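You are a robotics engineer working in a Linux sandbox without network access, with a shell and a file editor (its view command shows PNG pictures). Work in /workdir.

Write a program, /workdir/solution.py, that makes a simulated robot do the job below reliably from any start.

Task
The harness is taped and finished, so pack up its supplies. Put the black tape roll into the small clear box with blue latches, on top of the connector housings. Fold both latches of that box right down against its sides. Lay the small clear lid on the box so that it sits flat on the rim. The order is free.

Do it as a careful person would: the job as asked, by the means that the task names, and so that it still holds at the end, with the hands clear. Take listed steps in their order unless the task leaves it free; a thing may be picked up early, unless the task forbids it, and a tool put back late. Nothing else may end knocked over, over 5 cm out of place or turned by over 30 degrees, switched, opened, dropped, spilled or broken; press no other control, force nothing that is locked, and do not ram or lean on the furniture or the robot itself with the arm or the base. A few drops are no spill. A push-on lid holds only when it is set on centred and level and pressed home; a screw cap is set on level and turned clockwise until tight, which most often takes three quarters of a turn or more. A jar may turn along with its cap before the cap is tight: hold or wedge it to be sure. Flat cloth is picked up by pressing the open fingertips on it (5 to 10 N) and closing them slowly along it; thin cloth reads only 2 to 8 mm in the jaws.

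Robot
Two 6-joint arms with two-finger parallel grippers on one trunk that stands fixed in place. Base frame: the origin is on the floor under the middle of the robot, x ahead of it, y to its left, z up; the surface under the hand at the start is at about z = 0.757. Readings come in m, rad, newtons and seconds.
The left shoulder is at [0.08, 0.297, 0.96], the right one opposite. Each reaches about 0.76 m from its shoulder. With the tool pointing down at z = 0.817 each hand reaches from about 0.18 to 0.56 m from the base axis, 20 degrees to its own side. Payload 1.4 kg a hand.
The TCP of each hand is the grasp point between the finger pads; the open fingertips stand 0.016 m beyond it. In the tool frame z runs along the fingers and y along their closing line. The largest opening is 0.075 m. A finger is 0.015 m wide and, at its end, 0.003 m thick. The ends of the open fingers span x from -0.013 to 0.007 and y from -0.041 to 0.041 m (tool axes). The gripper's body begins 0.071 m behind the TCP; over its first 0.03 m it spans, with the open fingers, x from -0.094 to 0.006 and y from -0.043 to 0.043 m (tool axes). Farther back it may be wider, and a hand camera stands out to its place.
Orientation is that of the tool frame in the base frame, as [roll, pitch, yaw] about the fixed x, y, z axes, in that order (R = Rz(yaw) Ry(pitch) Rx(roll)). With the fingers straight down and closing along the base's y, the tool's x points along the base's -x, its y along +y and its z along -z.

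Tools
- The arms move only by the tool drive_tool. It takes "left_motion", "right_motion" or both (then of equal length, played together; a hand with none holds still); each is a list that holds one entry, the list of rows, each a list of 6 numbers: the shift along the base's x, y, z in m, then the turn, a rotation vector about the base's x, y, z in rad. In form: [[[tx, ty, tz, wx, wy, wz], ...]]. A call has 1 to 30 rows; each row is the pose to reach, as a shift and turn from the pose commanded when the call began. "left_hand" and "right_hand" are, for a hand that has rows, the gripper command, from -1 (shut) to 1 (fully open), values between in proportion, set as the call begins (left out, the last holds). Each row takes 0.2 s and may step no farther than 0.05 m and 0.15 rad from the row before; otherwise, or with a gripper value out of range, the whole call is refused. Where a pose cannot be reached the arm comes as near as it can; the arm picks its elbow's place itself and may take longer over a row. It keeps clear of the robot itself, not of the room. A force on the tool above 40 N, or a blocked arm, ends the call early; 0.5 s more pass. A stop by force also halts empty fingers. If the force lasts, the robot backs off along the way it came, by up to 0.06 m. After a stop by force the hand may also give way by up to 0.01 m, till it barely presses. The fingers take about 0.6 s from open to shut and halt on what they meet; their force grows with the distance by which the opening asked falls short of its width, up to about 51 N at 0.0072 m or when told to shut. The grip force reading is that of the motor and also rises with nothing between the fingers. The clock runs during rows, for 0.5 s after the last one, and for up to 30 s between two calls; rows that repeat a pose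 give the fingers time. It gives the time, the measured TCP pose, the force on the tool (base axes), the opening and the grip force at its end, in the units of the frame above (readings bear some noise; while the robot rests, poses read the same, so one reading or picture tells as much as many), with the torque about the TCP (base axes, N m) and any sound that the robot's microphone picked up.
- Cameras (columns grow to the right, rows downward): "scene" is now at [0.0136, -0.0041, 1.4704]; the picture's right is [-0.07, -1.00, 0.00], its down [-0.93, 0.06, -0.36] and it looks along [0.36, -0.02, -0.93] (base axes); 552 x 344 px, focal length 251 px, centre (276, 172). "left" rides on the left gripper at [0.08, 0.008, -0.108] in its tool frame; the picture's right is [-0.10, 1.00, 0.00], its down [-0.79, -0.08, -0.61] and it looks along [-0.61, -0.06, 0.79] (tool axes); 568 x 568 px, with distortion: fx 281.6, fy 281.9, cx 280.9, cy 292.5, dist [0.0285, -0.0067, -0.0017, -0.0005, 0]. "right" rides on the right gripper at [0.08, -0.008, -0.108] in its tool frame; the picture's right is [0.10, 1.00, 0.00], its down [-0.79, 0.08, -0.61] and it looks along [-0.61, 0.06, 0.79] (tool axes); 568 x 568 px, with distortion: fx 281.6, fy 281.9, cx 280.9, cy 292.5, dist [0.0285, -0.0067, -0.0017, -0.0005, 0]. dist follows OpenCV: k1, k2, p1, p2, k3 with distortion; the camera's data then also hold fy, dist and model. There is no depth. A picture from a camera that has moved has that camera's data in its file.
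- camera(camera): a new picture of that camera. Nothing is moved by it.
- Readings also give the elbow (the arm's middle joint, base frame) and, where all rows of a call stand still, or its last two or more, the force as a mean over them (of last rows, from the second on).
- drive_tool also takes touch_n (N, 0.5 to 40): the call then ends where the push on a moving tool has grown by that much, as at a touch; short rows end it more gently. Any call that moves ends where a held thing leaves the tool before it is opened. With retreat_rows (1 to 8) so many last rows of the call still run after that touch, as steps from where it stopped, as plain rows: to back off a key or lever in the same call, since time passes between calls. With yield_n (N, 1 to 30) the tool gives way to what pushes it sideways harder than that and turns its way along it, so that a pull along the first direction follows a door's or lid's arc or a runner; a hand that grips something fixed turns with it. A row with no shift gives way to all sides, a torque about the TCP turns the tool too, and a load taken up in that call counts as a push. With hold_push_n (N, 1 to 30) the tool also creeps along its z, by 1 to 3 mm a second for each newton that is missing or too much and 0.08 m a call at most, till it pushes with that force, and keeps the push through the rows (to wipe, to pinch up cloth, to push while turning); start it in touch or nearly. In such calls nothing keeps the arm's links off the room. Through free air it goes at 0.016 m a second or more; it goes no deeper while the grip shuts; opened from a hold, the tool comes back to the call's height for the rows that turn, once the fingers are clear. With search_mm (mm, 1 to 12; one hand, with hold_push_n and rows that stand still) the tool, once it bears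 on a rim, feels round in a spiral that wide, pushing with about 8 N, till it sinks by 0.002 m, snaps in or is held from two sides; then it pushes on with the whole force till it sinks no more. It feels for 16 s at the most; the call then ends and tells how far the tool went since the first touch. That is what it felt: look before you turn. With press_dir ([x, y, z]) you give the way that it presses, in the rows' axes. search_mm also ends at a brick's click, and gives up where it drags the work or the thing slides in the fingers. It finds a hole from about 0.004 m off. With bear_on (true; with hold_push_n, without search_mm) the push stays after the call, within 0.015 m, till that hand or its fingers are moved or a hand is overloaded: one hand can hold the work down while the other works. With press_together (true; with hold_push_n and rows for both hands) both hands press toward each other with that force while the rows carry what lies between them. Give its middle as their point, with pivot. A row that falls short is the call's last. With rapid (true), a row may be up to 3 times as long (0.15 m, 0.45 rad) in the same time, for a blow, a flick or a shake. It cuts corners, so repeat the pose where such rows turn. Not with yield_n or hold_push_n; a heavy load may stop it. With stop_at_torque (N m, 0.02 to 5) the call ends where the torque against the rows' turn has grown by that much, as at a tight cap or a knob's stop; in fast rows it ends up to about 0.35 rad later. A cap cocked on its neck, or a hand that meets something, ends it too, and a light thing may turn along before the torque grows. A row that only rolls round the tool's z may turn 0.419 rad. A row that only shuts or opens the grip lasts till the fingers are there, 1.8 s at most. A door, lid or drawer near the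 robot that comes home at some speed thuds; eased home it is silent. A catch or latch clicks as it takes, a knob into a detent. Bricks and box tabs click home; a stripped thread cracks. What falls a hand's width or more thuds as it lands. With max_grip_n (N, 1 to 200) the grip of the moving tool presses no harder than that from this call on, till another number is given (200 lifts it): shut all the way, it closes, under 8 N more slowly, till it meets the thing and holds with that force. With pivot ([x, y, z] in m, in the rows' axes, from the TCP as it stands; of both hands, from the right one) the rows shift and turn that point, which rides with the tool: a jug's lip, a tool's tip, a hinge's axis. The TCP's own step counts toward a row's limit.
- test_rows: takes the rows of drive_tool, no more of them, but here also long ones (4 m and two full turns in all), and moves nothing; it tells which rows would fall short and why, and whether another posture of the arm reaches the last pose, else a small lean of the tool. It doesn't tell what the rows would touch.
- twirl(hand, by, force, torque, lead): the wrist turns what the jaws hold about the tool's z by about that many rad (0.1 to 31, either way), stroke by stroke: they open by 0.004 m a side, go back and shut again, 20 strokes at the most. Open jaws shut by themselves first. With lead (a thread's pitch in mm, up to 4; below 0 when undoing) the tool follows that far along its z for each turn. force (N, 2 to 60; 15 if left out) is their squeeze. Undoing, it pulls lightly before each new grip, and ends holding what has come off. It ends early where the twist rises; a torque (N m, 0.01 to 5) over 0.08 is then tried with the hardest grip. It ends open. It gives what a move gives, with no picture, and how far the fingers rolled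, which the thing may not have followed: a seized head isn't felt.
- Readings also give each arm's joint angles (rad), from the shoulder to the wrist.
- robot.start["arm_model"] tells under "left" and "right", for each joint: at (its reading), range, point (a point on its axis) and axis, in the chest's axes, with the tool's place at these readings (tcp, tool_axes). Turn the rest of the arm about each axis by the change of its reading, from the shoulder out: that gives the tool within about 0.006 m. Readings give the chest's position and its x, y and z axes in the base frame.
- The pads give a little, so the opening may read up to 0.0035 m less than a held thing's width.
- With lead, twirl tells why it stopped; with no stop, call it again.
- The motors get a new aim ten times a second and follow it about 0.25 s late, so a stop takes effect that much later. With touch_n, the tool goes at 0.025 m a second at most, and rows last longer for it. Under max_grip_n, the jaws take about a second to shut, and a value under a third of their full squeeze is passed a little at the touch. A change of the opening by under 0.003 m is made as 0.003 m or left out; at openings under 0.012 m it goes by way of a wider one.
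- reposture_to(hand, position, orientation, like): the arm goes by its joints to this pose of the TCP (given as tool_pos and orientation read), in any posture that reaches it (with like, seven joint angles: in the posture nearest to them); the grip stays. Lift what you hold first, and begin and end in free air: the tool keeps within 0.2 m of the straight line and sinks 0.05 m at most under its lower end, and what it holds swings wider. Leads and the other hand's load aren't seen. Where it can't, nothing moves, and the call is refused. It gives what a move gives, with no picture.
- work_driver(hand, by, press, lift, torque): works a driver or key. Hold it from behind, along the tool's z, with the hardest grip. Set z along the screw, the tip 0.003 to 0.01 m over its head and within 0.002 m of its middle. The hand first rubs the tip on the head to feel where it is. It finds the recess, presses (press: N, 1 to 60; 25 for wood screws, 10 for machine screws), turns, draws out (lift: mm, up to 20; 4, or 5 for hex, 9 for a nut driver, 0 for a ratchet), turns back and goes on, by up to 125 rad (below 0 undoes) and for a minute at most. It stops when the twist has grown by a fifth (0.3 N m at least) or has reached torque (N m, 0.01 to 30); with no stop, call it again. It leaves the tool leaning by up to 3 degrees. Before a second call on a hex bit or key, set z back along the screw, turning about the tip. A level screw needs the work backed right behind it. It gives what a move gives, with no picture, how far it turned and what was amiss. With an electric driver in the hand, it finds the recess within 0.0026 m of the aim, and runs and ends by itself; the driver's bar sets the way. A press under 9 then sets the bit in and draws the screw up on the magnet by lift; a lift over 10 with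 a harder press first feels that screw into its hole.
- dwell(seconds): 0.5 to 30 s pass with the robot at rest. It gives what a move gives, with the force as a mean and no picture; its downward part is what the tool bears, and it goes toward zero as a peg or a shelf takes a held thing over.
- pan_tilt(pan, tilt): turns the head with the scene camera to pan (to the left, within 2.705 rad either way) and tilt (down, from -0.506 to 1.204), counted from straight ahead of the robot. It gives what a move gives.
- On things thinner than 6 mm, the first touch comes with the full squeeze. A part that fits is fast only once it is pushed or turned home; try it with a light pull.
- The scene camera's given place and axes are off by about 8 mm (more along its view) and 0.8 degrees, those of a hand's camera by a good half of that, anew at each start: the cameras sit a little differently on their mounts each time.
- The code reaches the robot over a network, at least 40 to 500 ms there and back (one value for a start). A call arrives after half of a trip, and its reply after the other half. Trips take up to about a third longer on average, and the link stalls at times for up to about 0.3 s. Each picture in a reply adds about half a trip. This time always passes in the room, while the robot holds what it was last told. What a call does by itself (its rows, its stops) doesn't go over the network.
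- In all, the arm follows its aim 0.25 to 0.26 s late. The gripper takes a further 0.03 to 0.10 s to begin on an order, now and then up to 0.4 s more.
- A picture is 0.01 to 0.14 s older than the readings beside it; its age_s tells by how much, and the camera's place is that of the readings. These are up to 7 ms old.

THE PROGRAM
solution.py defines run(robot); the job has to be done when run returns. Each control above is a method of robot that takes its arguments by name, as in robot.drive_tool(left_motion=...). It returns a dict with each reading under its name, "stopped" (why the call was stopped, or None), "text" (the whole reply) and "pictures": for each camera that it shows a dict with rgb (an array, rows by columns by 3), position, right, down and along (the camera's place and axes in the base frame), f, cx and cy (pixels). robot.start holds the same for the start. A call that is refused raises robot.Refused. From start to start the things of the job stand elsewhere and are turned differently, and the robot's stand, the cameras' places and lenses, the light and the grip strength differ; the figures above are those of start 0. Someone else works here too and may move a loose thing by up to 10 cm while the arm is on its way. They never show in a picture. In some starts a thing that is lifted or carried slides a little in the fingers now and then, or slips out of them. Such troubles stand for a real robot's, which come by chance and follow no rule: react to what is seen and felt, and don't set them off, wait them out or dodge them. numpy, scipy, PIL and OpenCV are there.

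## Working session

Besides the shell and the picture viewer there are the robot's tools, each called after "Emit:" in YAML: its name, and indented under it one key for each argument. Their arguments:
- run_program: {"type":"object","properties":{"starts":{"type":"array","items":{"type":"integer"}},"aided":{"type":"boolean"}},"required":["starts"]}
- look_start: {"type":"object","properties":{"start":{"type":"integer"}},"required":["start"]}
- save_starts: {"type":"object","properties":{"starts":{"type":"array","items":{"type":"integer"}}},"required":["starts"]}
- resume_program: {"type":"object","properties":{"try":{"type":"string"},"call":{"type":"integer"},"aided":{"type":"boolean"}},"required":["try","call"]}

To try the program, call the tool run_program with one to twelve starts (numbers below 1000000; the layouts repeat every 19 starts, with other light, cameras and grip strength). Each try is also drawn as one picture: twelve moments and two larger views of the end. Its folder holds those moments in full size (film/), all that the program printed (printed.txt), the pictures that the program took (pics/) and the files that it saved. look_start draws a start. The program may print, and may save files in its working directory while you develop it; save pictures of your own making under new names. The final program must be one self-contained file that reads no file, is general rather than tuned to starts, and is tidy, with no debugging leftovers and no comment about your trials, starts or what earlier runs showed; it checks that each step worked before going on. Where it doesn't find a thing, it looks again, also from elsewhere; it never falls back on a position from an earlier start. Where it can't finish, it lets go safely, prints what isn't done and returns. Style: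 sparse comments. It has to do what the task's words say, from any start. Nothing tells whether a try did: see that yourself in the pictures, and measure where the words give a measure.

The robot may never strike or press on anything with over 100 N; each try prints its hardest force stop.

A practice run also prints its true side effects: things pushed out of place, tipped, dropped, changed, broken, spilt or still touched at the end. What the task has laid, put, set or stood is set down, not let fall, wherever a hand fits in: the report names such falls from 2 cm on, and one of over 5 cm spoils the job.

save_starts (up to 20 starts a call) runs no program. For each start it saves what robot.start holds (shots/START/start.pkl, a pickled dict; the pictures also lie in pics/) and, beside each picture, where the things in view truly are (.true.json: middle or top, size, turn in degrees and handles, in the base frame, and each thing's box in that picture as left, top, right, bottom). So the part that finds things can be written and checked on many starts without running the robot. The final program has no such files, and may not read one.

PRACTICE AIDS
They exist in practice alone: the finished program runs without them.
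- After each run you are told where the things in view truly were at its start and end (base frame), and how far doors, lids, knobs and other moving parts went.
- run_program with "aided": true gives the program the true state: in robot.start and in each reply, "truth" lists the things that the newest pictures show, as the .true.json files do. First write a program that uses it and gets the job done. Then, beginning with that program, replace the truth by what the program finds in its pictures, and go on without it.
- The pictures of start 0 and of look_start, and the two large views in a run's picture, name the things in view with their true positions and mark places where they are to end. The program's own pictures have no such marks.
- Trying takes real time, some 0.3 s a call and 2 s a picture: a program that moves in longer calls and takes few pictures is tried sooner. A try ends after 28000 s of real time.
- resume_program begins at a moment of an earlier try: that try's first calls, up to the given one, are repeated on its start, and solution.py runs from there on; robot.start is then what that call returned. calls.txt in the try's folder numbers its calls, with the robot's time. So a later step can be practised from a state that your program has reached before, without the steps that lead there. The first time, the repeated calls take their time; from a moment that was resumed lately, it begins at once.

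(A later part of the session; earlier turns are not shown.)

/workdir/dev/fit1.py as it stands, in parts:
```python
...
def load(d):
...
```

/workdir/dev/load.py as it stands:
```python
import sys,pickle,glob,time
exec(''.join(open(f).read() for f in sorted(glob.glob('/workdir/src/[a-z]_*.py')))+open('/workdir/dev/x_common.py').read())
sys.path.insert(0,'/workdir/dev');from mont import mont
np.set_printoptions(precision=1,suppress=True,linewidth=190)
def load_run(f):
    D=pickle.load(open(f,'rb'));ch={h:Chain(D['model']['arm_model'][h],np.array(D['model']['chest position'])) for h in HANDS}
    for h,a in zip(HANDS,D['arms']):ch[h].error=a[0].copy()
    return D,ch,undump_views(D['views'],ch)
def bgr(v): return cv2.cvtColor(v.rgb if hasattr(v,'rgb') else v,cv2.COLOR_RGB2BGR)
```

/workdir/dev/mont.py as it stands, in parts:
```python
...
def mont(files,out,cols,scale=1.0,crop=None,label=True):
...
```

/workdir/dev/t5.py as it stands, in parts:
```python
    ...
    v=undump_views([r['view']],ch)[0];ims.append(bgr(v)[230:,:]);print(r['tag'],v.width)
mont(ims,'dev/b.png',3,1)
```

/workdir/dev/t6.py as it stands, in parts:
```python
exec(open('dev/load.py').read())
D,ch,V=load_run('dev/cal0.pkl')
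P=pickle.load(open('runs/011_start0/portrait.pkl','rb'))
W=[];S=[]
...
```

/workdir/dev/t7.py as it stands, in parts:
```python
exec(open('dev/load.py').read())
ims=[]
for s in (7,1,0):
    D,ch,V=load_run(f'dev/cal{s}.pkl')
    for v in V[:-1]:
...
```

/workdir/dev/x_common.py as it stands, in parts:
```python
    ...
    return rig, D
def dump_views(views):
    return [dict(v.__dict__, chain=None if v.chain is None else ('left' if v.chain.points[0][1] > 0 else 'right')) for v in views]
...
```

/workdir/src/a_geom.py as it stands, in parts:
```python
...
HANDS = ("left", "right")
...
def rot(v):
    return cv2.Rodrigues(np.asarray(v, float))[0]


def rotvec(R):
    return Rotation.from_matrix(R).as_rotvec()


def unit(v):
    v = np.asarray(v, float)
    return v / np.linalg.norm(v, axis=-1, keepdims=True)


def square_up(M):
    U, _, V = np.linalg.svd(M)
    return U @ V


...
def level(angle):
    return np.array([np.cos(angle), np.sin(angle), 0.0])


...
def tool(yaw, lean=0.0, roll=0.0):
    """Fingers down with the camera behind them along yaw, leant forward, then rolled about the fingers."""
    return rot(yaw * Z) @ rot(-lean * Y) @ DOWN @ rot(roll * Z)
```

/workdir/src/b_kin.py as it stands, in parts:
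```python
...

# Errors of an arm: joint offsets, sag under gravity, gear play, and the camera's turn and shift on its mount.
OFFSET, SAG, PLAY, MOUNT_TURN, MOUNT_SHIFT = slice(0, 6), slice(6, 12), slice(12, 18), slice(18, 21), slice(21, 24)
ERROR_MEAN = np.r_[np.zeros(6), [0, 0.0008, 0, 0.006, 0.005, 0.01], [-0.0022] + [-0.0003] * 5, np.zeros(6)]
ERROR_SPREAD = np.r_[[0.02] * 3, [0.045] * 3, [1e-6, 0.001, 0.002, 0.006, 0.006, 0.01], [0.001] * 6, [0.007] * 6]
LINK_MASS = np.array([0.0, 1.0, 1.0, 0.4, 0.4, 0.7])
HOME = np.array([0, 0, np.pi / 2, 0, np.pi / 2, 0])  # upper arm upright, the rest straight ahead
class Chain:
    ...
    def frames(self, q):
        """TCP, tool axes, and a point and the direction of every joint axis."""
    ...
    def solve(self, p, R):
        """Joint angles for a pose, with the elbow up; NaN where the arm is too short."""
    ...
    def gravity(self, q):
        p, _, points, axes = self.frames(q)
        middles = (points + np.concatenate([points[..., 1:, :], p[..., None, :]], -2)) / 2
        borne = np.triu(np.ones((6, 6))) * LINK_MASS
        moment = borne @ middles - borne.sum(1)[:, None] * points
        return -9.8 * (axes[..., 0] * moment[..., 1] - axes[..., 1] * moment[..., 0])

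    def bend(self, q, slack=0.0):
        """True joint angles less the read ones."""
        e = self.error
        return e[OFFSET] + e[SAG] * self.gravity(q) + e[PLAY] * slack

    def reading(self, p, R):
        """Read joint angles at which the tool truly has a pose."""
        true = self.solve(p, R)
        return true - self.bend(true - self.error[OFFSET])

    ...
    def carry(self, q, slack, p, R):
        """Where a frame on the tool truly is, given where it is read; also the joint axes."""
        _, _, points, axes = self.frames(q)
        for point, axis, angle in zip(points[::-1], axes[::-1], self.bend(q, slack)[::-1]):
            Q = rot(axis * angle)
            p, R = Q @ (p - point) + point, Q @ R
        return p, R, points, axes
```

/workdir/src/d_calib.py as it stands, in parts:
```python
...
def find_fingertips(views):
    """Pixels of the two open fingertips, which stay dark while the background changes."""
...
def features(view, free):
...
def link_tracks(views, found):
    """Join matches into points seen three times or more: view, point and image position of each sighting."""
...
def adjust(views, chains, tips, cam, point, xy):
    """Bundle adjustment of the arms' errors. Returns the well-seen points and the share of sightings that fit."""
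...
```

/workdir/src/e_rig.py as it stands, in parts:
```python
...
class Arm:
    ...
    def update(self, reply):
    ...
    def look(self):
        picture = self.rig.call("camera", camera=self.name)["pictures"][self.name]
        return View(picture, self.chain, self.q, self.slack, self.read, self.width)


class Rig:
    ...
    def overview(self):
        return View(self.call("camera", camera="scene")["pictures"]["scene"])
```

View /workdir/dev/a.png

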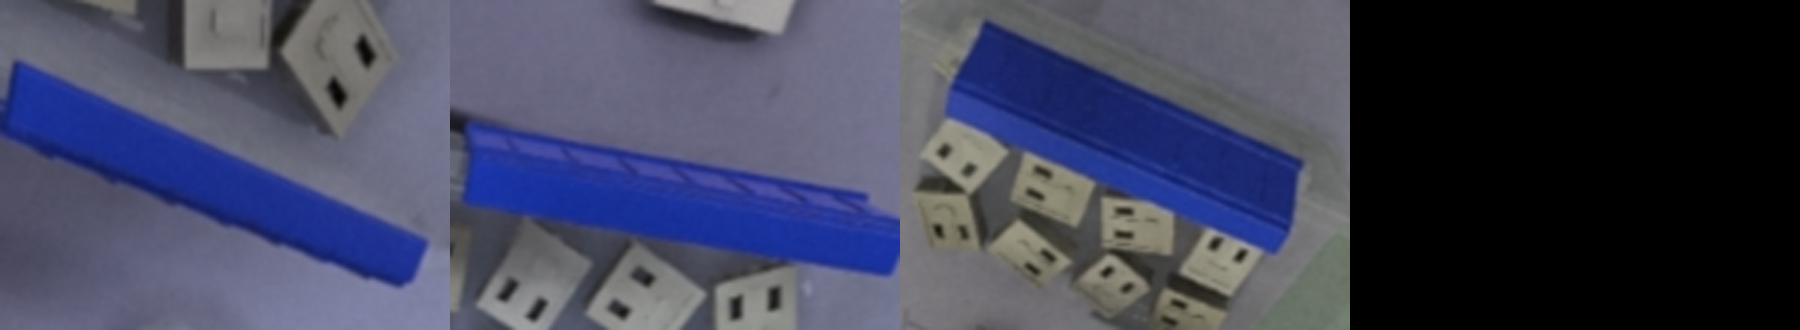

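```bash
cd /workdir && git mv 2>/dev/null; mv src/c_view.py src/d_view.py; mv src/d_calib.py src/e_calib.py; mv src/e_rig.py src/h_rig.py; cat > src/c_body.py <<'EOF'


# ---------------------------------------------------------------- the robot's shape

# Sections of a finger in the tool frame: z, x of the slanted edge, thickness. The straight edge is at x = 0.006.
FINGER = np.array([[0.016, -0.008, 0.003], [0.008, -0.015, 0.004], [0.0, -0.021, 0.005], [-0.01, -0.03, 0.0075],
                   [-0.022, -0.041, 0.012], [-0.038, -0.06, 0.018], [-0.056, -0.092, 0.024]])
FINGER_BALLS = np.array([[x, t / 2, min(z, 0.0145), t / 2] for z, edge, t in FINGER
                         for x in np.linspace(edge + t / 2, 0.006 - t / 2, 3 if z > -0.03 else 5)])
HAND_BALLS = np.array([[x, y, -0.079, 0.017] for x in (-0.08, -0.056, -0.032, -0.008) for y in (-0.028, 0, 0.028)]
                      + [[-0.044, 0, z, 0.032] for z in (-0.11, -0.14, -0.17)]
                      + [[-0.082, 0, -0.1, 0.018], [0.005, 0, -0.12, 0.013], [0.035, 0, -0.12, 0.014],
                         [0.08, 0, -0.117, 0.028]])
FINGERS = 2 * len(FINGER_BALLS)


def finger_balls(width):
    one = FINGER_BALLS + [0, width / 2, 0, 0]
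    return np.r_[one, one * [1, -1, 1, 1]]


def hand_balls(p, R, width):
    """Centres and radii of balls that fill the fingers (first) and the rest of the hand."""
    balls = np.r_[finger_balls(width), HAND_BALLS]
    return p[..., None, :] + balls[:, :3] @ np.swapaxes(R, -1, -2), balls[:, 3]


def arm_balls(chain, q, width):
    """The same for a whole arm at read joint angles."""
    p, R, points, axes = chain.frames(q + chain.bend(q))
    centres, radii = hand_balls(p, R, width)
    shoulder, elbow, wrist, motor = (points[..., i, :] for i in (1, 2, 3, 4))
    up = axes[..., 4, :] * chain.home[3][4, 2]
    crook = 0.06 * np.cross(unit(wrist - elbow), axes[..., 2, :])
    links = [(motor + 0.008 * up, 0.04), (motor + 0.028 * up, 0.038), (wrist, 0.046), (elbow, 0.06)]
    links += [(wrist + (elbow + crook - wrist) * s, 0.044) for s in np.linspace(0.14, 0.86, 6)]
    links += [(shoulder + (elbow - shoulder) * s, 0.05) for s in np.linspace(0, 0.8, 5)]
    return np.concatenate([centres, np.stack([c for c, _ in links], -2)], -2), np.r_[radii, [r for _, r in links]]


def gap(a, b):
    """Least clearance between two sets of balls."""
    square = (a[0] ** 2).sum(-1)[..., None] + (b[0] ** 2).sum(-1)[..., None, :] - 2 * a[0] @ np.swapaxes(b[0], -1, -2)
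    return (np.sqrt(np.maximum(square, 0)) - a[1][:, None] - b[1]).min((-2, -1))
EOF
cat > src/d_view.py <<'EOF'


# ---------------------------------------------------------------- pictures

class View:
    """One picture with its camera. A hand camera's pose is corrected by its arm's errors."""

    def __init__(self, picture, arms, arm=None):
        self.rgb = np.ascontiguousarray(picture["rgb"])
        self.f = np.array([picture["f"], picture.get("fy", picture["f"])], float)
        self.centre = np.array([picture["cx"], picture["cy"]], float) - 0.5
        self.dist = np.array(picture.get("dist", np.zeros(5)), float)
        self.read_t = np.array(picture["position"], float)
        self.read_R = square_up(np.c_[picture["right"], picture["down"], picture["along"]])
        self.postures = [(a.chain, a.q, a.width) for a in arms]
        self.chain = arm and arm.chain
        if arm:
            self.q, self.slack, self.tool_pose, self.width = arm.q, arm.slack, arm.read, arm.width
        self.t, self.R = self.predicted()[:2]
        self.cache = {}

    def mounted(self):
        e = self.chain.error
        return self.read_t + self.tool_pose[1] @ e[MOUNT_SHIFT], self.read_R @ rot(e[MOUNT_TURN])

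    def predicted(self):
        """The camera's pose by the arm's errors, and its derivative (turn, shift) by them."""
        if self.chain is None:
            return self.read_t, self.read_R, None
        t, R, points, axes = self.chain.carry(self.q, self.slack, *self.mounted())
        joint = np.r_[axes.T, np.cross(axes, t - points).T]
        J = np.zeros((6, len(ERROR_MEAN)))
        J[:, OFFSET], J[:, SAG], J[:, PLAY] = joint, joint * self.chain.gravity(self.q), joint * self.slack
        J[:3, MOUNT_TURN], J[3:, MOUNT_SHIFT] = R, self.tool_pose[1]
        return t, R, J

    def pixels(self, local):
        """Pixels of points in the camera's frame; far outside the picture for what it cannot see."""
        depth = np.maximum(local[..., 2], 1e-3)
        x, y = local[..., 0] / depth, local[..., 1] / depth
        r2 = np.minimum(x * x + y * y, 4.0)
        k1, k2, p1, p2, k3 = self.dist
        radial = 1 + r2 * (k1 + r2 * (k2 + r2 * k3))
        u = x * radial + 2 * p1 * x * y + p2 * (r2 + 2 * x * x)
        v = y * radial + 2 * p2 * x * y + p1 * (r2 + 2 * y * y)
        uv = np.stack([u, v], -1) * self.f + self.centre
        return np.where((r2 < 4.0)[..., None] & (local[..., 2:] > 0.01), uv, -1e4)

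    def project(self, points):
        return self.pixels((np.asarray(points) - self.t) @ self.R)

    def project_tool(self, points):
        """Pixels of points given in the frame of the camera's own tool."""
        (p, R), (t, axes) = self.tool_pose, self.mounted()
        return self.pixels((p + points @ R.T - t) @ axes)

    def normalised(self, uv):
        K = np.array([[self.f[0], 0, self.centre[0]], [0, self.f[1], self.centre[1]], [0, 0, 1]])
        return cv2.undistortPoints(np.asarray(uv, float).reshape(-1, 1, 2), K, self.dist).reshape(-1, 2)

    def rays(self, uv):
        xy = self.normalised(uv)
        return unit(np.c_[xy, np.ones(len(xy))] @ self.R.T)

    def on_plane(self, uv, z):
        rays = self.rays(uv)
        return self.t + rays * ((z - self.t[2]) / np.minimum(rays[:, 2], -1e-3))[:, None]

    def free(self, margin=4):
        """Mask of the pixels that the robot does not hide."""
        hidden = np.zeros(self.rgb.shape[:2], np.uint8)
        if self.chain:
            for side in (-1, 1):
                sections = [[[x, side * (self.width / 2 + y), z] for x in (edge, 0.006) for y in (0, t)]
                            for z, edge, t in np.r_[FINGER, [[-0.07, -0.092, 0.024]]]]
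                for pair in zip(sections, sections[1:]):
                    fill_hull(hidden, self.project_tool(np.concatenate(pair)))
            rail = itertools.product((-0.094, 0.007), (-0.042, 0.042), (-0.064, -0.11))
            fill_hull(hidden, self.project_tool(np.array(list(rail))))
            hidden[-60:] = 1
        for chain, q, width in self.postures:
            centres, radii = arm_balls(chain, q, width)
            first = len(radii) - 5 if chain is self.chain else 0
            for centre, radius in zip(centres[first:], radii[first:]):
                fill_hull(hidden, self.project(centre + (radius + 0.004) * BALL))
        return cv2.dilate(hidden, cv2.getStructuringElement(cv2.MORPH_ELLIPSE, (2 * margin + 1,) * 2)) == 0

    def layer(self, measure):
        """An image made by measure(view), NaN where the robot is in the way."""
        if measure not in self.cache:
            if "free" not in self.cache:
                self.cache["free"] = self.free()
            self.cache[measure] = measure(self).astype(np.float32)
            self.cache[measure][~self.cache["free"]] = np.nan
        return self.cache[measure]

    def sample(self, measure, points):
        """Values of a layer at a two-dimensional array of points; NaN where they are not seen."""
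        uv = self.project(points).astype(np.float32)
        return cv2.remap(self.layer(measure), uv, None, cv2.INTER_LINEAR, borderValue=(np.nan,) * 4)


BALL = unit([v for v in itertools.product((-1, 0, 1), repeat=3) if any(v)])


def fill_hull(image, pixels):
    pixels = pixels[pixels[:, 0] > -5000]
    if len(pixels) > 2:
        cv2.fillConvexPoly(image, cv2.convexHull(np.round(pixels).astype(np.int32)), 1)


def grid(centre, reach, step):
    """A level square of points about a centre, indexed by x then y."""
    steps = np.arange(-round(reach / step), round(reach / step) + 1) * step
    return centre + steps[:, None, None] * X + steps[:, None] * Y


def blend(views, measure, points):
    """Mean of a layer over the views that see each point, near ones counting more, and how many do."""
    total = weight = count = 0
    for view in views:
        values = view.sample(measure, points)
        seen = np.isfinite(values)
        near = (view.t[2] - points[..., 2]) / np.linalg.norm(points - view.t, axis=-1) ** 3
        near = near.reshape(near.shape + (1,) * (values.ndim - 2)) * seen
        total, weight, count = total + np.nan_to_num(values) * near, weight + near, count + seen
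    return total / np.maximum(weight, 1e-9), count
EOF
python3 - <<'EOF'
s=open('/workdir/src/h_rig.py').read()
s=s.replace("return View(picture, self.chain, self.q, self.slack, self.read, self.width)","return View(picture, self.rig.arms, self)")
s=s.replace('["pictures"]["scene"])','["pictures"]["scene"], self.arms)')
open('/workdir/src/h_rig.py','w').write(s)
s=open('/workdir/dev/x_common.py').read()
a=s.index('def dump_views');s=s[:a]+'''def _nm(c): return None if c is None else ('left' if c.points[0][1] > 0 else 'right')
def dump_views(views):
    return [dict(v.__dict__, chain=_nm(v.chain), cache={}, postures=[(_nm(c), q, w) for c, q, w in v.postures]) for v in views]
def undump_views(L, chains):
    out = []
    for d in L:
        v = View.__new__(View); v.__dict__.update(d); v.chain = chains.get(d['chain']); v.cache = {}
        if 'postures' in d: v.postures = [(chains[c], q, w) for c, q, w in d['postures']]
        else: v.postures = [(c, v.q if c is v.chain else c.solve(np.array([0.2, 0.5 * sg, 1.0]), tool(0.5 * sg)), 0.075) for c, sg in zip(chains.values(), (1, -1))]
        out.append(v)
    return out
'''
open('/workdir/dev/x_common.py','w').write(s)
EOF
cat > dev/t8.py <<'EOF'
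exec(open('dev/load.py').read())
D,ch,V=load_run('dev/cal0.pkl')
P=pickle.load(open('runs/011_start0/portrait.pkl','rb'));ims=[]
def edge(v):
    im=bgr(v).copy();f=v.free().astype(np.uint8);im[cv2.morphologyEx(f,cv2.MORPH_GRADIENT,np.ones((2,2)))>0]=(0,0,255);return im
for i in (3,7,12,23):
    r=P[i];v=undump_views([r['view']],ch)[0];v.postures[1]=(ch['right'],r['q'],r['width']);ims.append(edge(v))
D,ch,V=load_run('dev/cal7.pkl')
for i in (5,25,-1): ims.append(edge(V[i]))
mont(ims,'dev/a.png',4,0.8)
ims=[]
def col(v): return v.rgb
for s in (0,1,7):
    D,ch,V=load_run(f'dev/cal{s}.pkl');z={0:0.755,1:0.766,7:0.751}[s]
    t=time.time();G=grid(np.array([0.48,0,z+0.005]),0.32,0.001);m,c=blend(V[:-1],col,G);print(time.time()-t)
    ims.append(bgr(m.clip(0,255).astype(np.uint8))[::-1,::-1])
mont(ims,'dev/b.png',3)
EOF
python3 dev/t8.py
```

```text
1.3647687435150146
1.258988618850708
1.2172071933746338
```

View /workdir/dev/a.png

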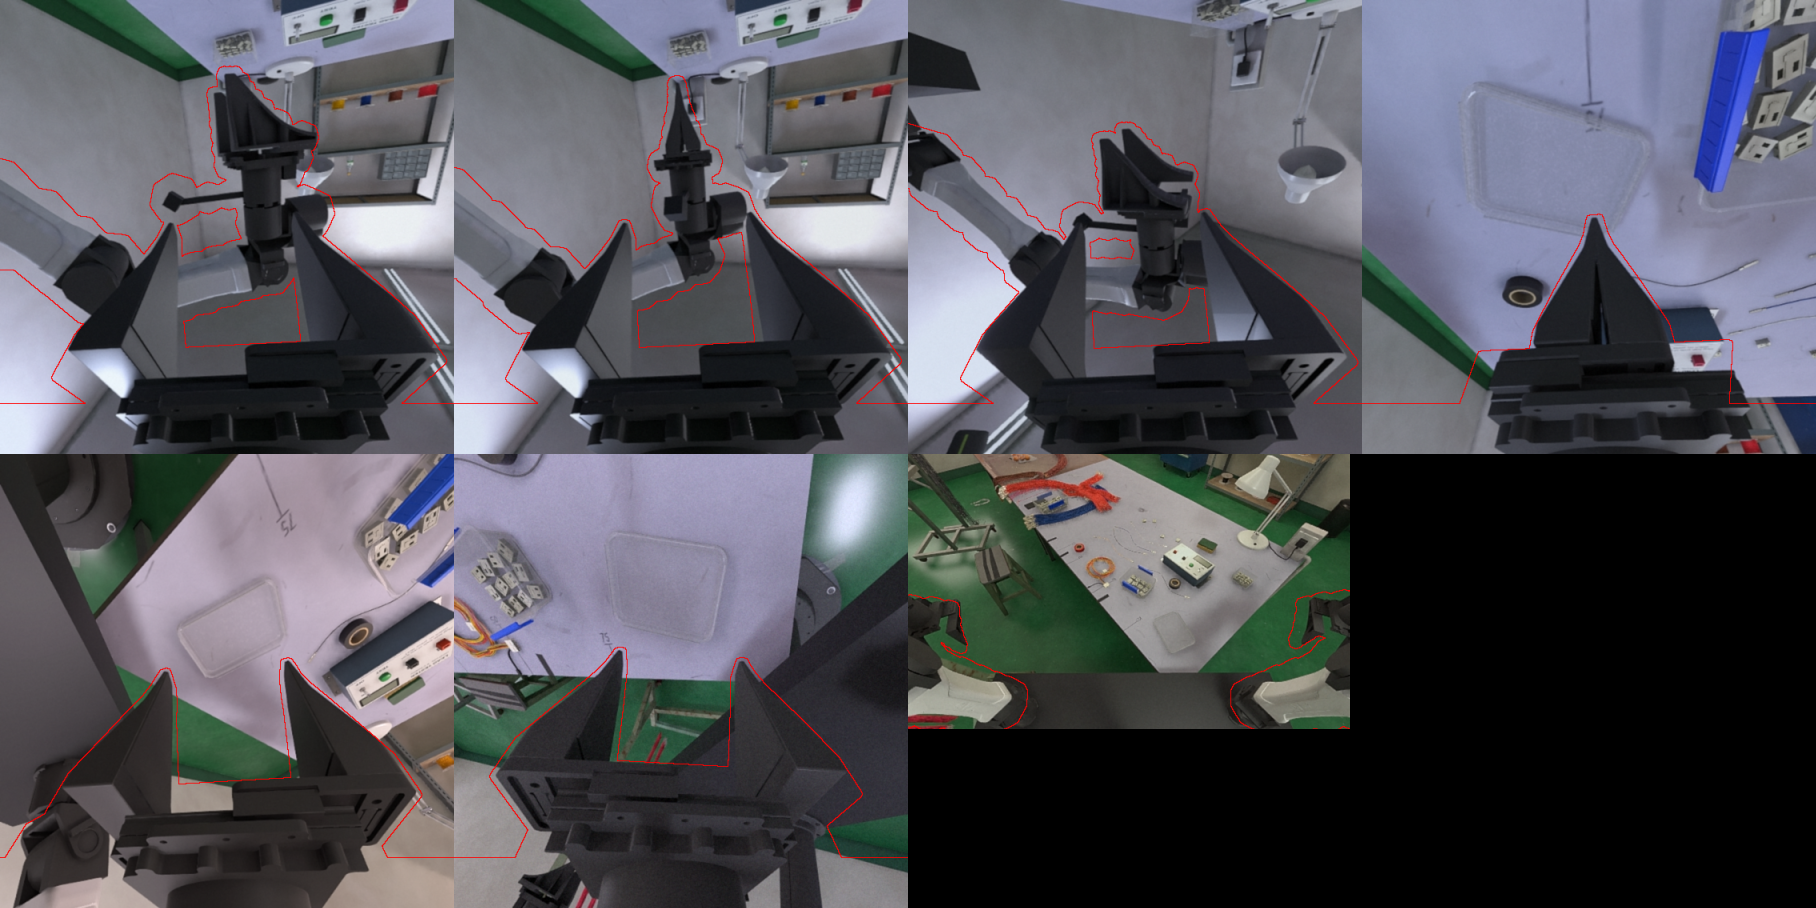

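View /workdir/dev/b.png

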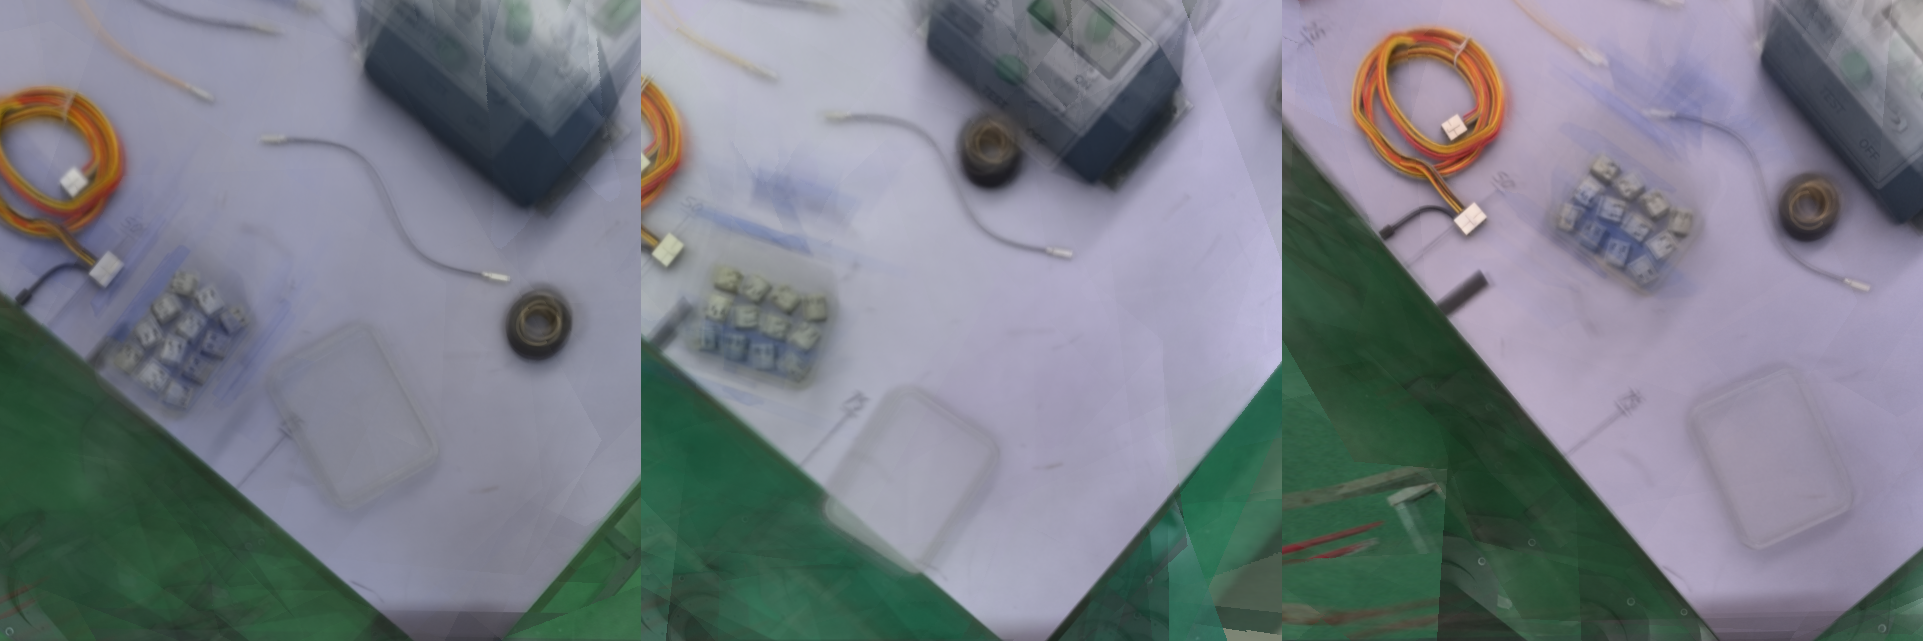

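```bash
cd /workdir && cat > dev/t9.py <<'EOF'
exec(open('dev/load.py').read())
def white(view):
    uv=view.project(grid(np.array([0.5,0,0.757]),0.3,0.012)).reshape(-1,2).round().astype(int)
    h,w=view.rgb.shape[:2];uv=uv[(uv>=0).all(1)&(uv<[w,h]).all(1)]
    c=view.rgb[uv[:,1],uv[:,0]].astype(float);c=c[view.cache['free'][uv[:,1],uv[:,0]]&(c[:,1]<1.25*c[:,[0,2]].min(1))]
    return np.median(c[c.sum(1)>=np.percentile(c.sum(1),40)],axis=0)
def blue(view):
    c=view.rgb/white(view);return (c[...,2]-c[...,:2].max(-1))/(c[...,2]+0.1)
def contour(view):
    b=view.layer(blue);out=[]
    for ax in(0,1):
        a0,a1=(b[:-1],b[1:]) if ax==0 else (b[:,:-1],b[:,1:])
        r,c=np.nonzero((a0-0.25)*(a1-0.25)<0);s=(0.25-a0[r,c])/(a1[r,c]-a0[r,c]);out.append(np.c_[c+s*ax,r+s*(1-ax)])
    return np.concatenate(out)
def hull(x,side,shape):
    hl,off,L,lip,t,r=shape
    sec=np.array([[t,-r],[-r,-r],[-lip,L-0.002],[-lip,L],[t,L]])
    o=level(x[2])*side;al=np.cross(Z,o)
    return np.concatenate([np.r_[x[:2],x[3]]+o*(off+sec[:,:1])+Z*sec[:,1:]+al*hl*e for e in(-1,1)])
def sd(view,pts,xy):
    l=(pts-view.t)@view.R;P=l[:,:2]/np.maximum(l[:,2:],0.02);H=P[cv2.convexHull(P.astype(np.float32),returnPoints=False).ravel()]
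    e=np.roll(H,-1,0)-H;n=unit(np.c_[e[:,1],-e[:,0]]);return (xy@n.T-(H*n).sum(1)).max(1)*view.f[0]
ims=[]
for s in(0,1,7):
    D,ch,V=load_run(f'dev/cal{s}.pkl');T=D['truth'];b=T['small parts box'];C=[]
    piv=T['left latch of the small parts box']['pivot']
    x0=np.r_[b['centre'][:2],np.radians(b['yaw']),piv[2]+{0:-0.002,1:0.005,7:-0.004}[s]];sh0=np.array([0.0425,0.064,0.03,0.007,0.002,0.002])
    res=lambda p,C:np.concatenate([np.minimum(*[sd(v,hull(p[:4],sg,p[4:]),xy) for sg in(-1,1)]) for v,xy in C])
    p=np.r_[x0,sh0]
    for v in V[:-1]:
        c=contour(v)
        if len(c):
            xy=v.normalised(c);k=np.abs(res(p,[(v,xy)]))<10
            if k.sum()>20:C.append((v,xy[k]))
    r=optimize.least_squares(lambda p:np.r_[res(p,C),(p[3]-x0[3])*1e6,(p[5]-0.064)*1e6],p,loss='cauchy',f_scale=0.7,x_scale=0.001)
    print(s,len(C),(r.x[:4]-x0)*1000,r.x[4:]*1000,np.percentile(np.abs(r.fun),[50,75,90]))
    if s==7:
        for v,xy in C[:12]:
            u=v.project(np.r_[r.x[:2],r.x[3]]);im=np.hstack([cv2.getRectSubPix(bgr(v),(200,160),tuple(map(float,u))),cv2.getRectSubPix(cv2.cvtColor((np.nan_to_num(v.layer(blue))*400+60).clip(0,255).astype(np.uint8),8),(200,160),tuple(map(float,u)))]);ims.append(im)
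        S=V[-1];print(S.on_plane([[100,273],[450,273]],0.9)*1000)
mont(ims,'dev/a.png',4,1)
st=pickle.load(open('shots/0/start.pkl','rb'));S=View(st['pictures']['scene'],[]);print(S.on_plane([[88,232],[450,196],[478,297],[75,335]],0.895)*1000)
EOF
python3 dev/t9.py
```

```text
0 26 [ -2.   -5.  -14.1  -0. ] [41.7 64.  24.6  7.7 -1.5 -3.6] [0.6 1.5 2.6]
1 27 [-13.9  -2.4   8.7   0. ] [41.7 64.  21.7  4.  -3.5 -0.8] [0.5 1.3 2.9]
7 27 [-3.  11.2 20.3 -0. ] [41.8 64.  26.8  1.4 -2.1 -3.5] [0.8 2.4 3.7]
[[ 155.3  419.3  900. ]
 [ 156.  -416.5  900. ]]
[[ 120.3  410.8  895. ]
 [ 146.3 -427.3  895. ]
 [ -68.2 -416.   895. ]
 [ -79.3  396.4  895. ]]
```

View /workdir/dev/a.png

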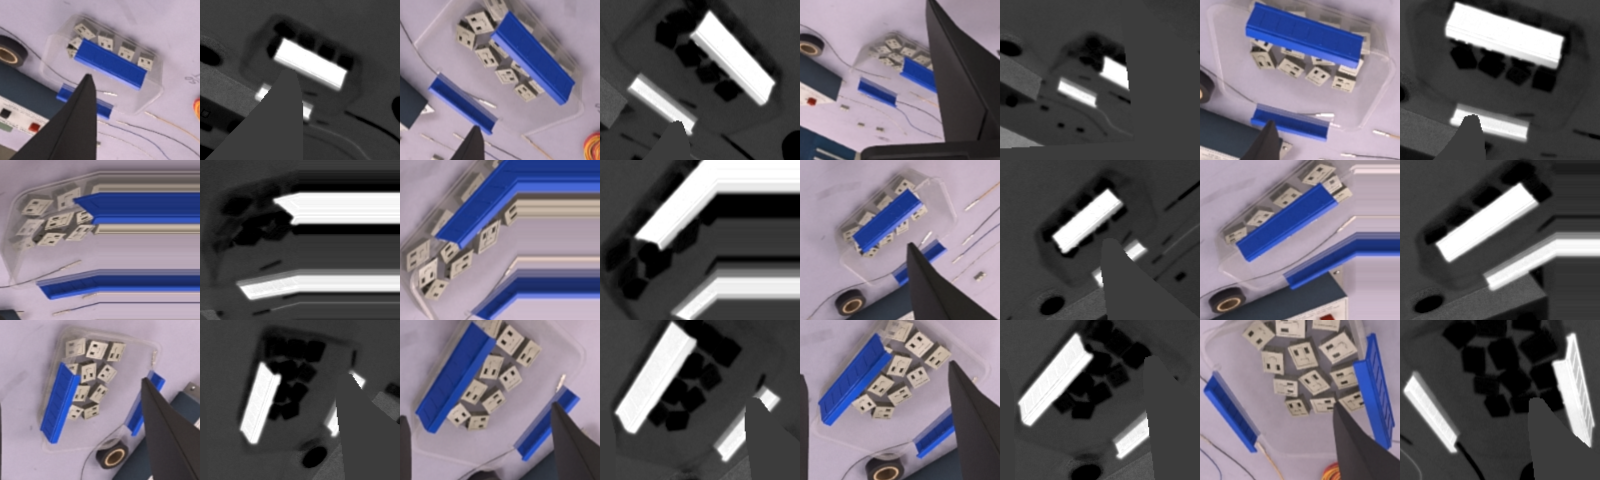

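```bash
cd /workdir && python3 - <<'EOF'
s=open('dev/t9.py').read()
a=s.index("ims=[]\nfor s in(0,1,7)")
s=s[:a].replace("0.25)*(a1-0.25)","TH)*(a1-TH)").replace("s=(0.25-a0","s=(TH-a0").replace("""    hl,off,L,lip,t,r=shape
    sec=np.array([[t,-r],[-r,-r],[-lip,L-0.002],[-lip,L],[t,L]])""","""    hl,off=shape[:2];sec=shape[2:].reshape(-1,2)""")+'''TH=float(sys.argv[1]);ims=[]
for s in(0,1,7):
    D,ch,V=load_run(f'dev/cal{s}.pkl');T=D['truth'];b=T['small parts box']
    piv=T['left latch of the small parts box']['pivot']
    x0=np.r_[b['centre'][:2],np.radians(b['yaw']),piv[2]+{0:-0.002,1:0.005,7:-0.004}[s]];sh0=np.r_[0.0425,0.064,np.array([[1.5,-1],[-1.5,-1],[-7,28],[-7,30],[1.5,30]]).ravel()/1000]
    res=lambda p,C:np.concatenate([np.minimum(*[sd(v,hull(p[:4],sg,p[4:]),xy) for sg in(-1,1)]) for v,xy in C])
    p=np.r_[x0,sh0];A=[(v,v.normalised(contour(v))) for v in V[:-1] if len(contour(v))]
    for gate,wt in((25,1e5),(12,1e5),(6,300),(4,300)):
        C=[(v,xy[np.abs(res(p,[(v,xy)]))<gate]) for v,xy in A];C=[c for c in C if len(c[1])>20]
        r=optimize.least_squares(lambda p:np.r_[res(p,C),(p[3]-x0[3])*1e5,(p[5]-0.064)*1e5,(p[4:]-sh0)*wt],p,loss='soft_l1',f_scale=gate/8,x_scale=0.001,max_nfev=25);p=r.x
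    print(s,len(C),(r.x[:4]-x0)*1000,r.x[4:]*1000,np.percentile(np.abs(r.fun),[50,75,90]))
    if s==1:
        for v,xy in C[:18]:
            u=v.project(np.r_[r.x[:2],r.x[3]]);im=cv2.resize(cv2.getRectSubPix(bgr(v),(200,160),tuple(map(float,u))),None,fx=1.5,fy=1.5)
            for sg in(-1,1):cv2.polylines(im,[cv2.convexHull(((v.project(hull(p[:4],sg,p[4:]))-u+[100,80])*1.5*16-8).astype(np.int32))],True,(0,255,255),1,cv2.LINE_AA,4)
            ims.append(im)
mont(ims,'dev/a.png',6,1)
'''
open('dev/t9.py','w').write(s)
EOF
export OMP_NUM_THREADS=1 OPENBLAS_NUM_THREADS=1; python3 dev/t9.py 0.12 > dev/o0.txt; cat dev/o0.txt;  python3 dev/t9.py 0.33
```

```text
0 26 [ -1.7  -4.9 -14.   -0. ] [41.8 64.   3.4 -1.4 -1.5 -1.8 -8.  24.6 -5.2 26.9  1.9 22.5] [0.4 0.8 1.1]
1 27 [-18.2  -2.3   8.5   0. ] [41.7 64.   2.8 -2.7  0.2 -3.8 -2.8 24.8 -8.4 23.3  1.6 21.7] [0.4 0.7 1.2]
7 27 [-2.9 11.1 21.6 -0. ] [42.1 64.  -0.  -4.4  3.  -2.8 -7.1 23.7 -8.1 23.9  1.5 22.5] [0.4 0.7 1.2]
0 26 [ -1.7  -4.9 -15.8   0. ] [41.2 64.   3.1 -0.1 -0.5  2.6 -7.4 24.  -5.3 25.   1.1 21.7] [0.4 0.9 1.6]
1 27 [-18.   -2.2   9.9   0. ] [41.  64.   3.1 -0.6  0.5  1.6 -7.1 22.9 -5.3 23.9  1.  19.6] [0.5 1.  1.9]
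7 27 [-2.9 11.1 20.9  0. ] [41.2 64.   3.4 -0.7 -0.8  3.  -7.4 22.8 -7.6 22.6  0.9 21.3] [0.4 0.9 1.7]
```

View /workdir/dev/a.png

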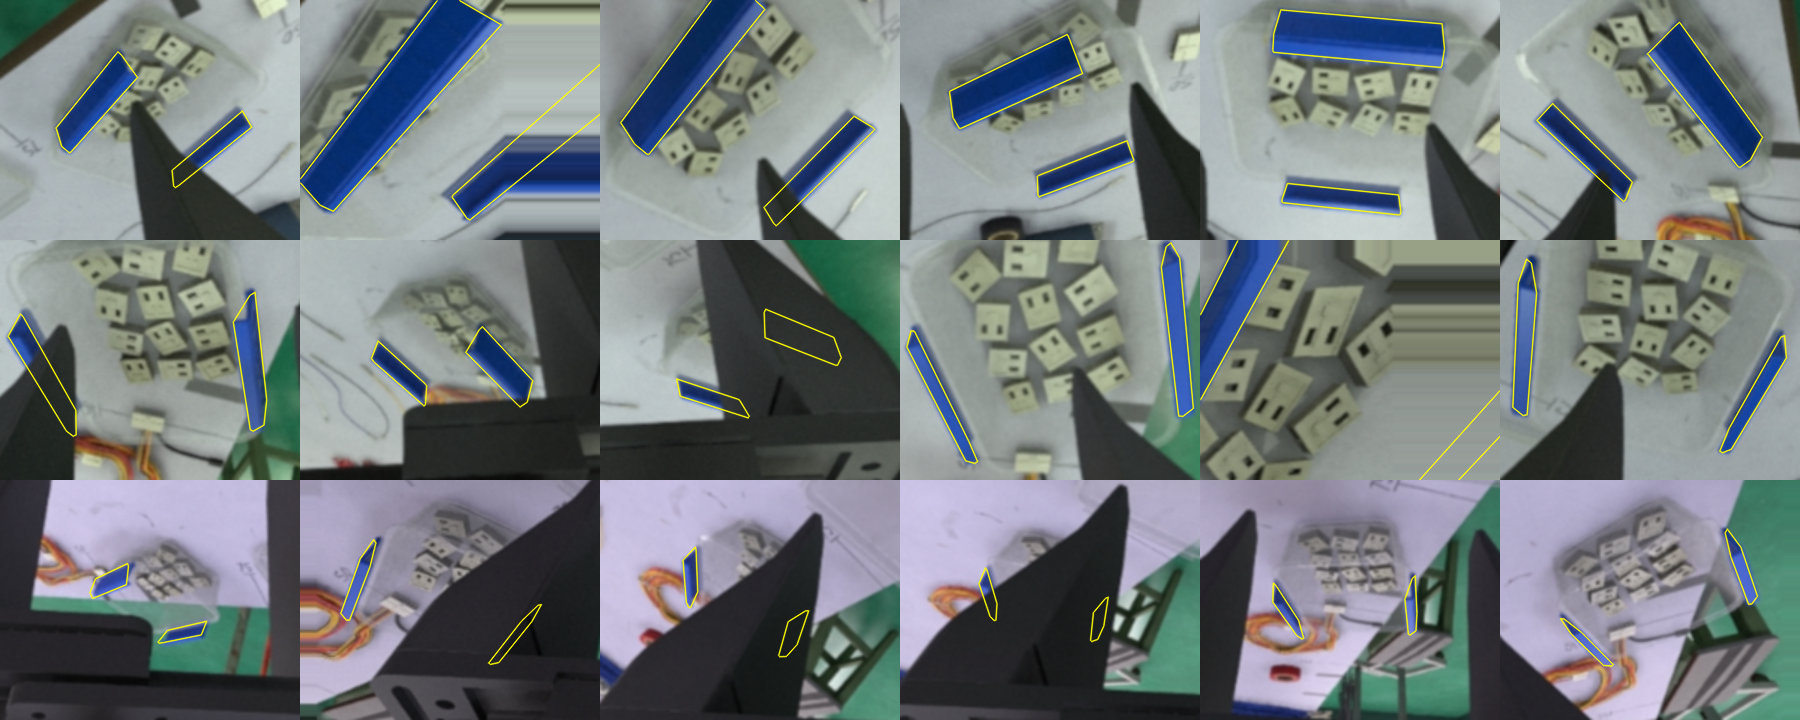

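```bash
cd /workdir && python3 - <<'EOF'
s=open('src/b_kin.py').read()
a=s.index("# Errors of an arm");b=s.index("LINK_MASS =")
s=s[:a]+'''# Errors of an arm: joint offsets, sag under gravity, gear play, the camera's turn and shift on its mount,
# and shifts of the arm's foot and of its hand.
OFFSET, SAG, PLAY = slice(0, 6), slice(6, 12), slice(12, 18)
MOUNT_TURN, MOUNT_SHIFT, FOOT_SHIFT, HAND_SHIFT = slice(18, 21), slice(21, 24), slice(24, 27), slice(27, 30)
ERROR_MEAN = np.r_[np.zeros(6), [0, 0.0008, 0, 0.006, 0.005, 0.01], [-0.0022] + [-0.0003] * 5, np.zeros(12)]
ERROR_SPREAD = np.r_[[0.02] * 3, [0.045] * 3, [1e-6, 0.001, 0.002, 0.006, 0.006, 0.01], [0.001] * 6, [0.007] * 6,
                     [0.01] * 6]
'''+s[b:]
s=s.replace('''        true = self.solve(p, R)
''','''        true = self.solve(p - R @ self.error[HAND_SHIFT] - self.error[FOOT_SHIFT], R)
''')
s=s.replace('''        _, _, points, axes = self.frames(q)
        for point''','''        _, tool_axes, points, axes = self.frames(q)
        p = p + tool_axes @ self.error[HAND_SHIFT]
        for point''').replace("        return p, R, points, axes\n","        return p + self.error[FOOT_SHIFT], R, points + self.error[FOOT_SHIFT], axes\n")
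open('src/b_kin.py','w').write(s)
s=open('src/d_view.py').read()
s=s.replace("        J[:3, MOUNT_TURN], J[3:, MOUNT_SHIFT] = R, self.tool_pose[1]\n","        J[:3, MOUNT_TURN], J[3:, FOOT_SHIFT] = R, np.eye(3)\n        J[3:, MOUNT_SHIFT] = J[3:, HAND_SHIFT] = self.tool_pose[1]\n")
open('src/d_view.py','w').write(s)
s=open('dev/load.py').read()
s=s.replace("ch[h].error=a[0].copy()","ch[h].error=np.r_[a[0],np.zeros(len(ERROR_MEAN)-len(a[0]))]")
open('dev/load.py','w').write(s)
EOF
cat > dev/t2.py <<'EOF'
exec(open('dev/load.py').read())
base=ERROR_SPREAD.copy()
for s in sys.argv[1:]:
    D,ch,V=load_run(f'dev/cal{s}.pkl');S=V[-1];V=V[:-1]
    tips=[find_fingertips([v for v in V if v.chain is ch[h]]) for h in HANDS]
    F=[features(v,v.free(8)) for v in V];T=link_tracks(V,F)
    for name,fs,hs in (('none',1e-6,1e-6),('foot',0.02,1e-6),('hand',1e-6,0.02),('both',0.02,0.02)):
        ERROR_SPREAD[FOOT_SHIFT]=fs;ERROR_SPREAD[HAND_SHIFT]=hs
        for c in ch.values():c.error=ERROR_MEAN.copy()
        for v in V:v.t,v.R=v.predicted()[:2]
        pts,sh=adjust(V,list(ch.values()),tips,*T)
        e=np.array([np.r_[np.degrees(rotvec(v.R@v.predicted()[1].T))*10,(v.t-v.predicted()[0])*1000] for v in V])
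        print(s,name,len(pts),round(sh,3),'own rms',np.round(np.sqrt((e**2).mean(0))*10))
        for h in HANDS:
            te=np.array([ch[h].carry(v.q,v.slack,*v.tool_pose)[0]-v.tool_pose[0] for v in V if v.chain is ch[h]])
            print('  ',h,ch[h].error[OFFSET]*1000,ch[h].error[21:]*1000,'tcp err',te.mean(0)*1000)
EOF
export OMP_NUM_THREADS=1 OPENBLAS_NUM_THREADS=1; python3 dev/t2.py 0 1 > dev/o0.txt & python3 dev/t2.py 7; wait; cat dev/o0.txt
```

```text
7 none 265 0.915 own rms [2. 3. 4. 4. 4. 3.]
   left [ -8.7   7.9  -7.4  43.6  30.9 -46.1] [ 1.9  0.1  1.8  0.  -0.  -0.   0.   0.   0. ] tcp err [-0.4 13.7 -6.3]
   right [ 23.3   3.6  -9.   -9.3  -1.1 -73.3] [-2.5 -2.9 -3.1 -0.   0.   0.   0.  -0.  -0. ] tcp err [ 0.6  7.9 -0.3]
7 foot 265 0.913 own rms [2. 3. 4. 3. 3. 2.]
   left [  1.3  -2.9 -16.1  64.5  29.7 -50.4] [ 1.9  0.2  1.7  4.8 -3.3 -4.3  0.   0.  -0. ] tcp err [ 0.3  8.1 -4.3]
   right [  4.1   0.9  -1.8 -14.2  -0.8 -77.2] [-2.8 -3.  -2.9 -4.7  3.3  4.2  0.  -0.   0. ] tcp err [-2.4  3.9  2.4]
7 hand 264 0.915 own rms [2. 3. 4. 3. 3. 3.]
   left [ -6.8   4.8  -4.9  39.6  31.8 -45.5] [ 1.6  0.2  1.9  0.  -0.  -0.   0.7  0.4  3.7] tcp err [ -0.   13.1 -10.1]
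   right [ 21.    5.6  -2.7 -17.   -1.1 -70.1] [-2.9 -3.1 -2.4 -0.   0.   0.   1.4 -0.9  0.6] tcp err [ 0.5  6.4 -3.5]
7 both 265 0.914 own rms [2. 3. 3. 2. 3. 2.]
   left [  2.   -1.9 -15.2  62.5  29.6 -48.7] [ 1.7  0.2  2.   5.  -2.9 -7.   0.6  0.4 -1.2] tcp err [ 0.1  8.7 -6.4]
   right [  5.    3.5   3.4 -22.5  -0.5 -72.9] [-3.  -3.1 -2.4 -4.9  2.9  7.   1.1 -0.9  2.2] tcp err [-2.3  3.5  0.5]
0 none 148 0.948 own rms [3. 2. 3. 2. 2. 2.]
   left [17.  -4.1 -1.7 -3.6 13.8 31.3] [ 5.1 -4.8  8.  -0.   0.   0.  -0.   0.  -0. ] tcp err [-1.7 -3.7 -0. ]
   right [-22.   -2.1   5.3  25.5 -25.4 -12. ] [ 1.1  0.9  4.   0.  -0.  -0.   0.  -0.  -0. ] tcp err [-4.1 -8.5 -5.9]
0 foot 148 0.948 own rms [3. 2. 2. 2. 2. 2.]
   left [  1.5  -0.6   2.5 -10.6  13.9  33.9] [ 5.2 -4.8  8.1 -5.8  1.2  2.2  0.   0.  -0. ] tcp err [-4.8  1.7 -0.1]
   right [ -2.   -2.2   1.5  29.7 -26.6 -10.7] [ 1.2  0.9  3.9  5.8 -1.2 -2.2  0.  -0.  -0. ] tcp err [-2.6 -3.5 -6.6]
0 hand 147 0.948 own rms [2. 2. 3. 2. 2. 2.]
   left [19.2 -3.9 -2.3 -2.1 14.2 32.3] [ 5.1 -4.8  8.1 -0.   0.   0.   0.2  0.1 -2.4] tcp err [-2.6 -4.   2.7]
   right [-22.1  -1.9   5.4  28.  -24.2  -9.6] [ 0.7  0.8  4.8  0.  -0.  -0.   1.6 -0.4 -3.4] tcp err [-5.3 -9.7 -2.8]
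0 both 148 0.948 own rms [2. 1. 2. 1. 1. 2.]
   left [ 3.  -0.5  0.2 -9.8 14.  34.8] [ 5.2 -4.7  8.2 -6.4  1.5  2.7  0.5  0.  -0.6] tcp err [-5.6  1.6  1.7]
   right [ -0.8  -0.5   3.   30.3 -25.   -8.2] [ 0.7  0.9  4.8  6.4 -1.5 -2.7  1.8 -0.3 -4.1] tcp err [-3.5 -4.8 -4.2]
1 none 208 0.942 own rms [3. 8. 4. 9. 4. 4.]
   left [-20.4  -2.8  -5.6  86.8 -48.4  26.7] [-0.2  3.6  7.1  0.  -0.   0.   0.  -0.  -0. ] tcp err [-17.6   5.3  -1.4]
   right [ -8.3  -0.9 -13.4 108.  -16.7 -11.7] [-6.4  0.4 -5.2 -0.   0.  -0.   0.   0.  -0. ] tcp err [-14.2 -12.8  -0.5]
1 foot 208 0.942 own rms [3. 7. 4. 9. 5. 3.]
   left [-15.1   2.6   5.5  70.6 -47.5  26. ] [-0.2  3.6  7.3  1.3 -0.6  5.   0.  -0.  -0. ] tcp err [-16.9   3.3  -1.2]
   right [-14.4  -8.1 -20.8 120.7 -17.6 -11.8] [-6.5  0.5 -5.2 -1.3  0.6 -5.   0.   0.  -0. ] tcp err [-14.9 -14.5  -1.2]
1 hand 208 0.942 own rms [3. 7. 4. 9. 4. 3.]
   left [-21.1   4.2  -6.1  82.2 -49.6  25.4] [-0.9  3.6  8.4  0.   0.   0.   2.2 -0.1 -5.1] tcp err [-18.6   5.9   1.4]
   right [-11.2  -2.9 -12.1 107.2 -16.8 -18.6] [-6.9  0.6 -4.5 -0.  -0.  -0.   1.5  1.5 -1.9] tcp err [-15.2 -14.5   1.4]
1 both 207 0.942 own rms [3. 7. 4. 8. 4. 3.]
   left [-15.9   7.4   0.6  69.7 -48.8  25.9] [-0.9  3.6  8.5  0.9  0.   4.9  2.3 -0.1 -2.7] tcp err [-17.9   4.3   0.7]
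   right [-15.3  -6.4 -17.6 115.9 -17.2 -18.3] [-6.9  0.6 -4.5 -0.9 -0.  -4.9  1.2  1.5 -2.9] tcp err [-15.6 -16.    0.2]
```

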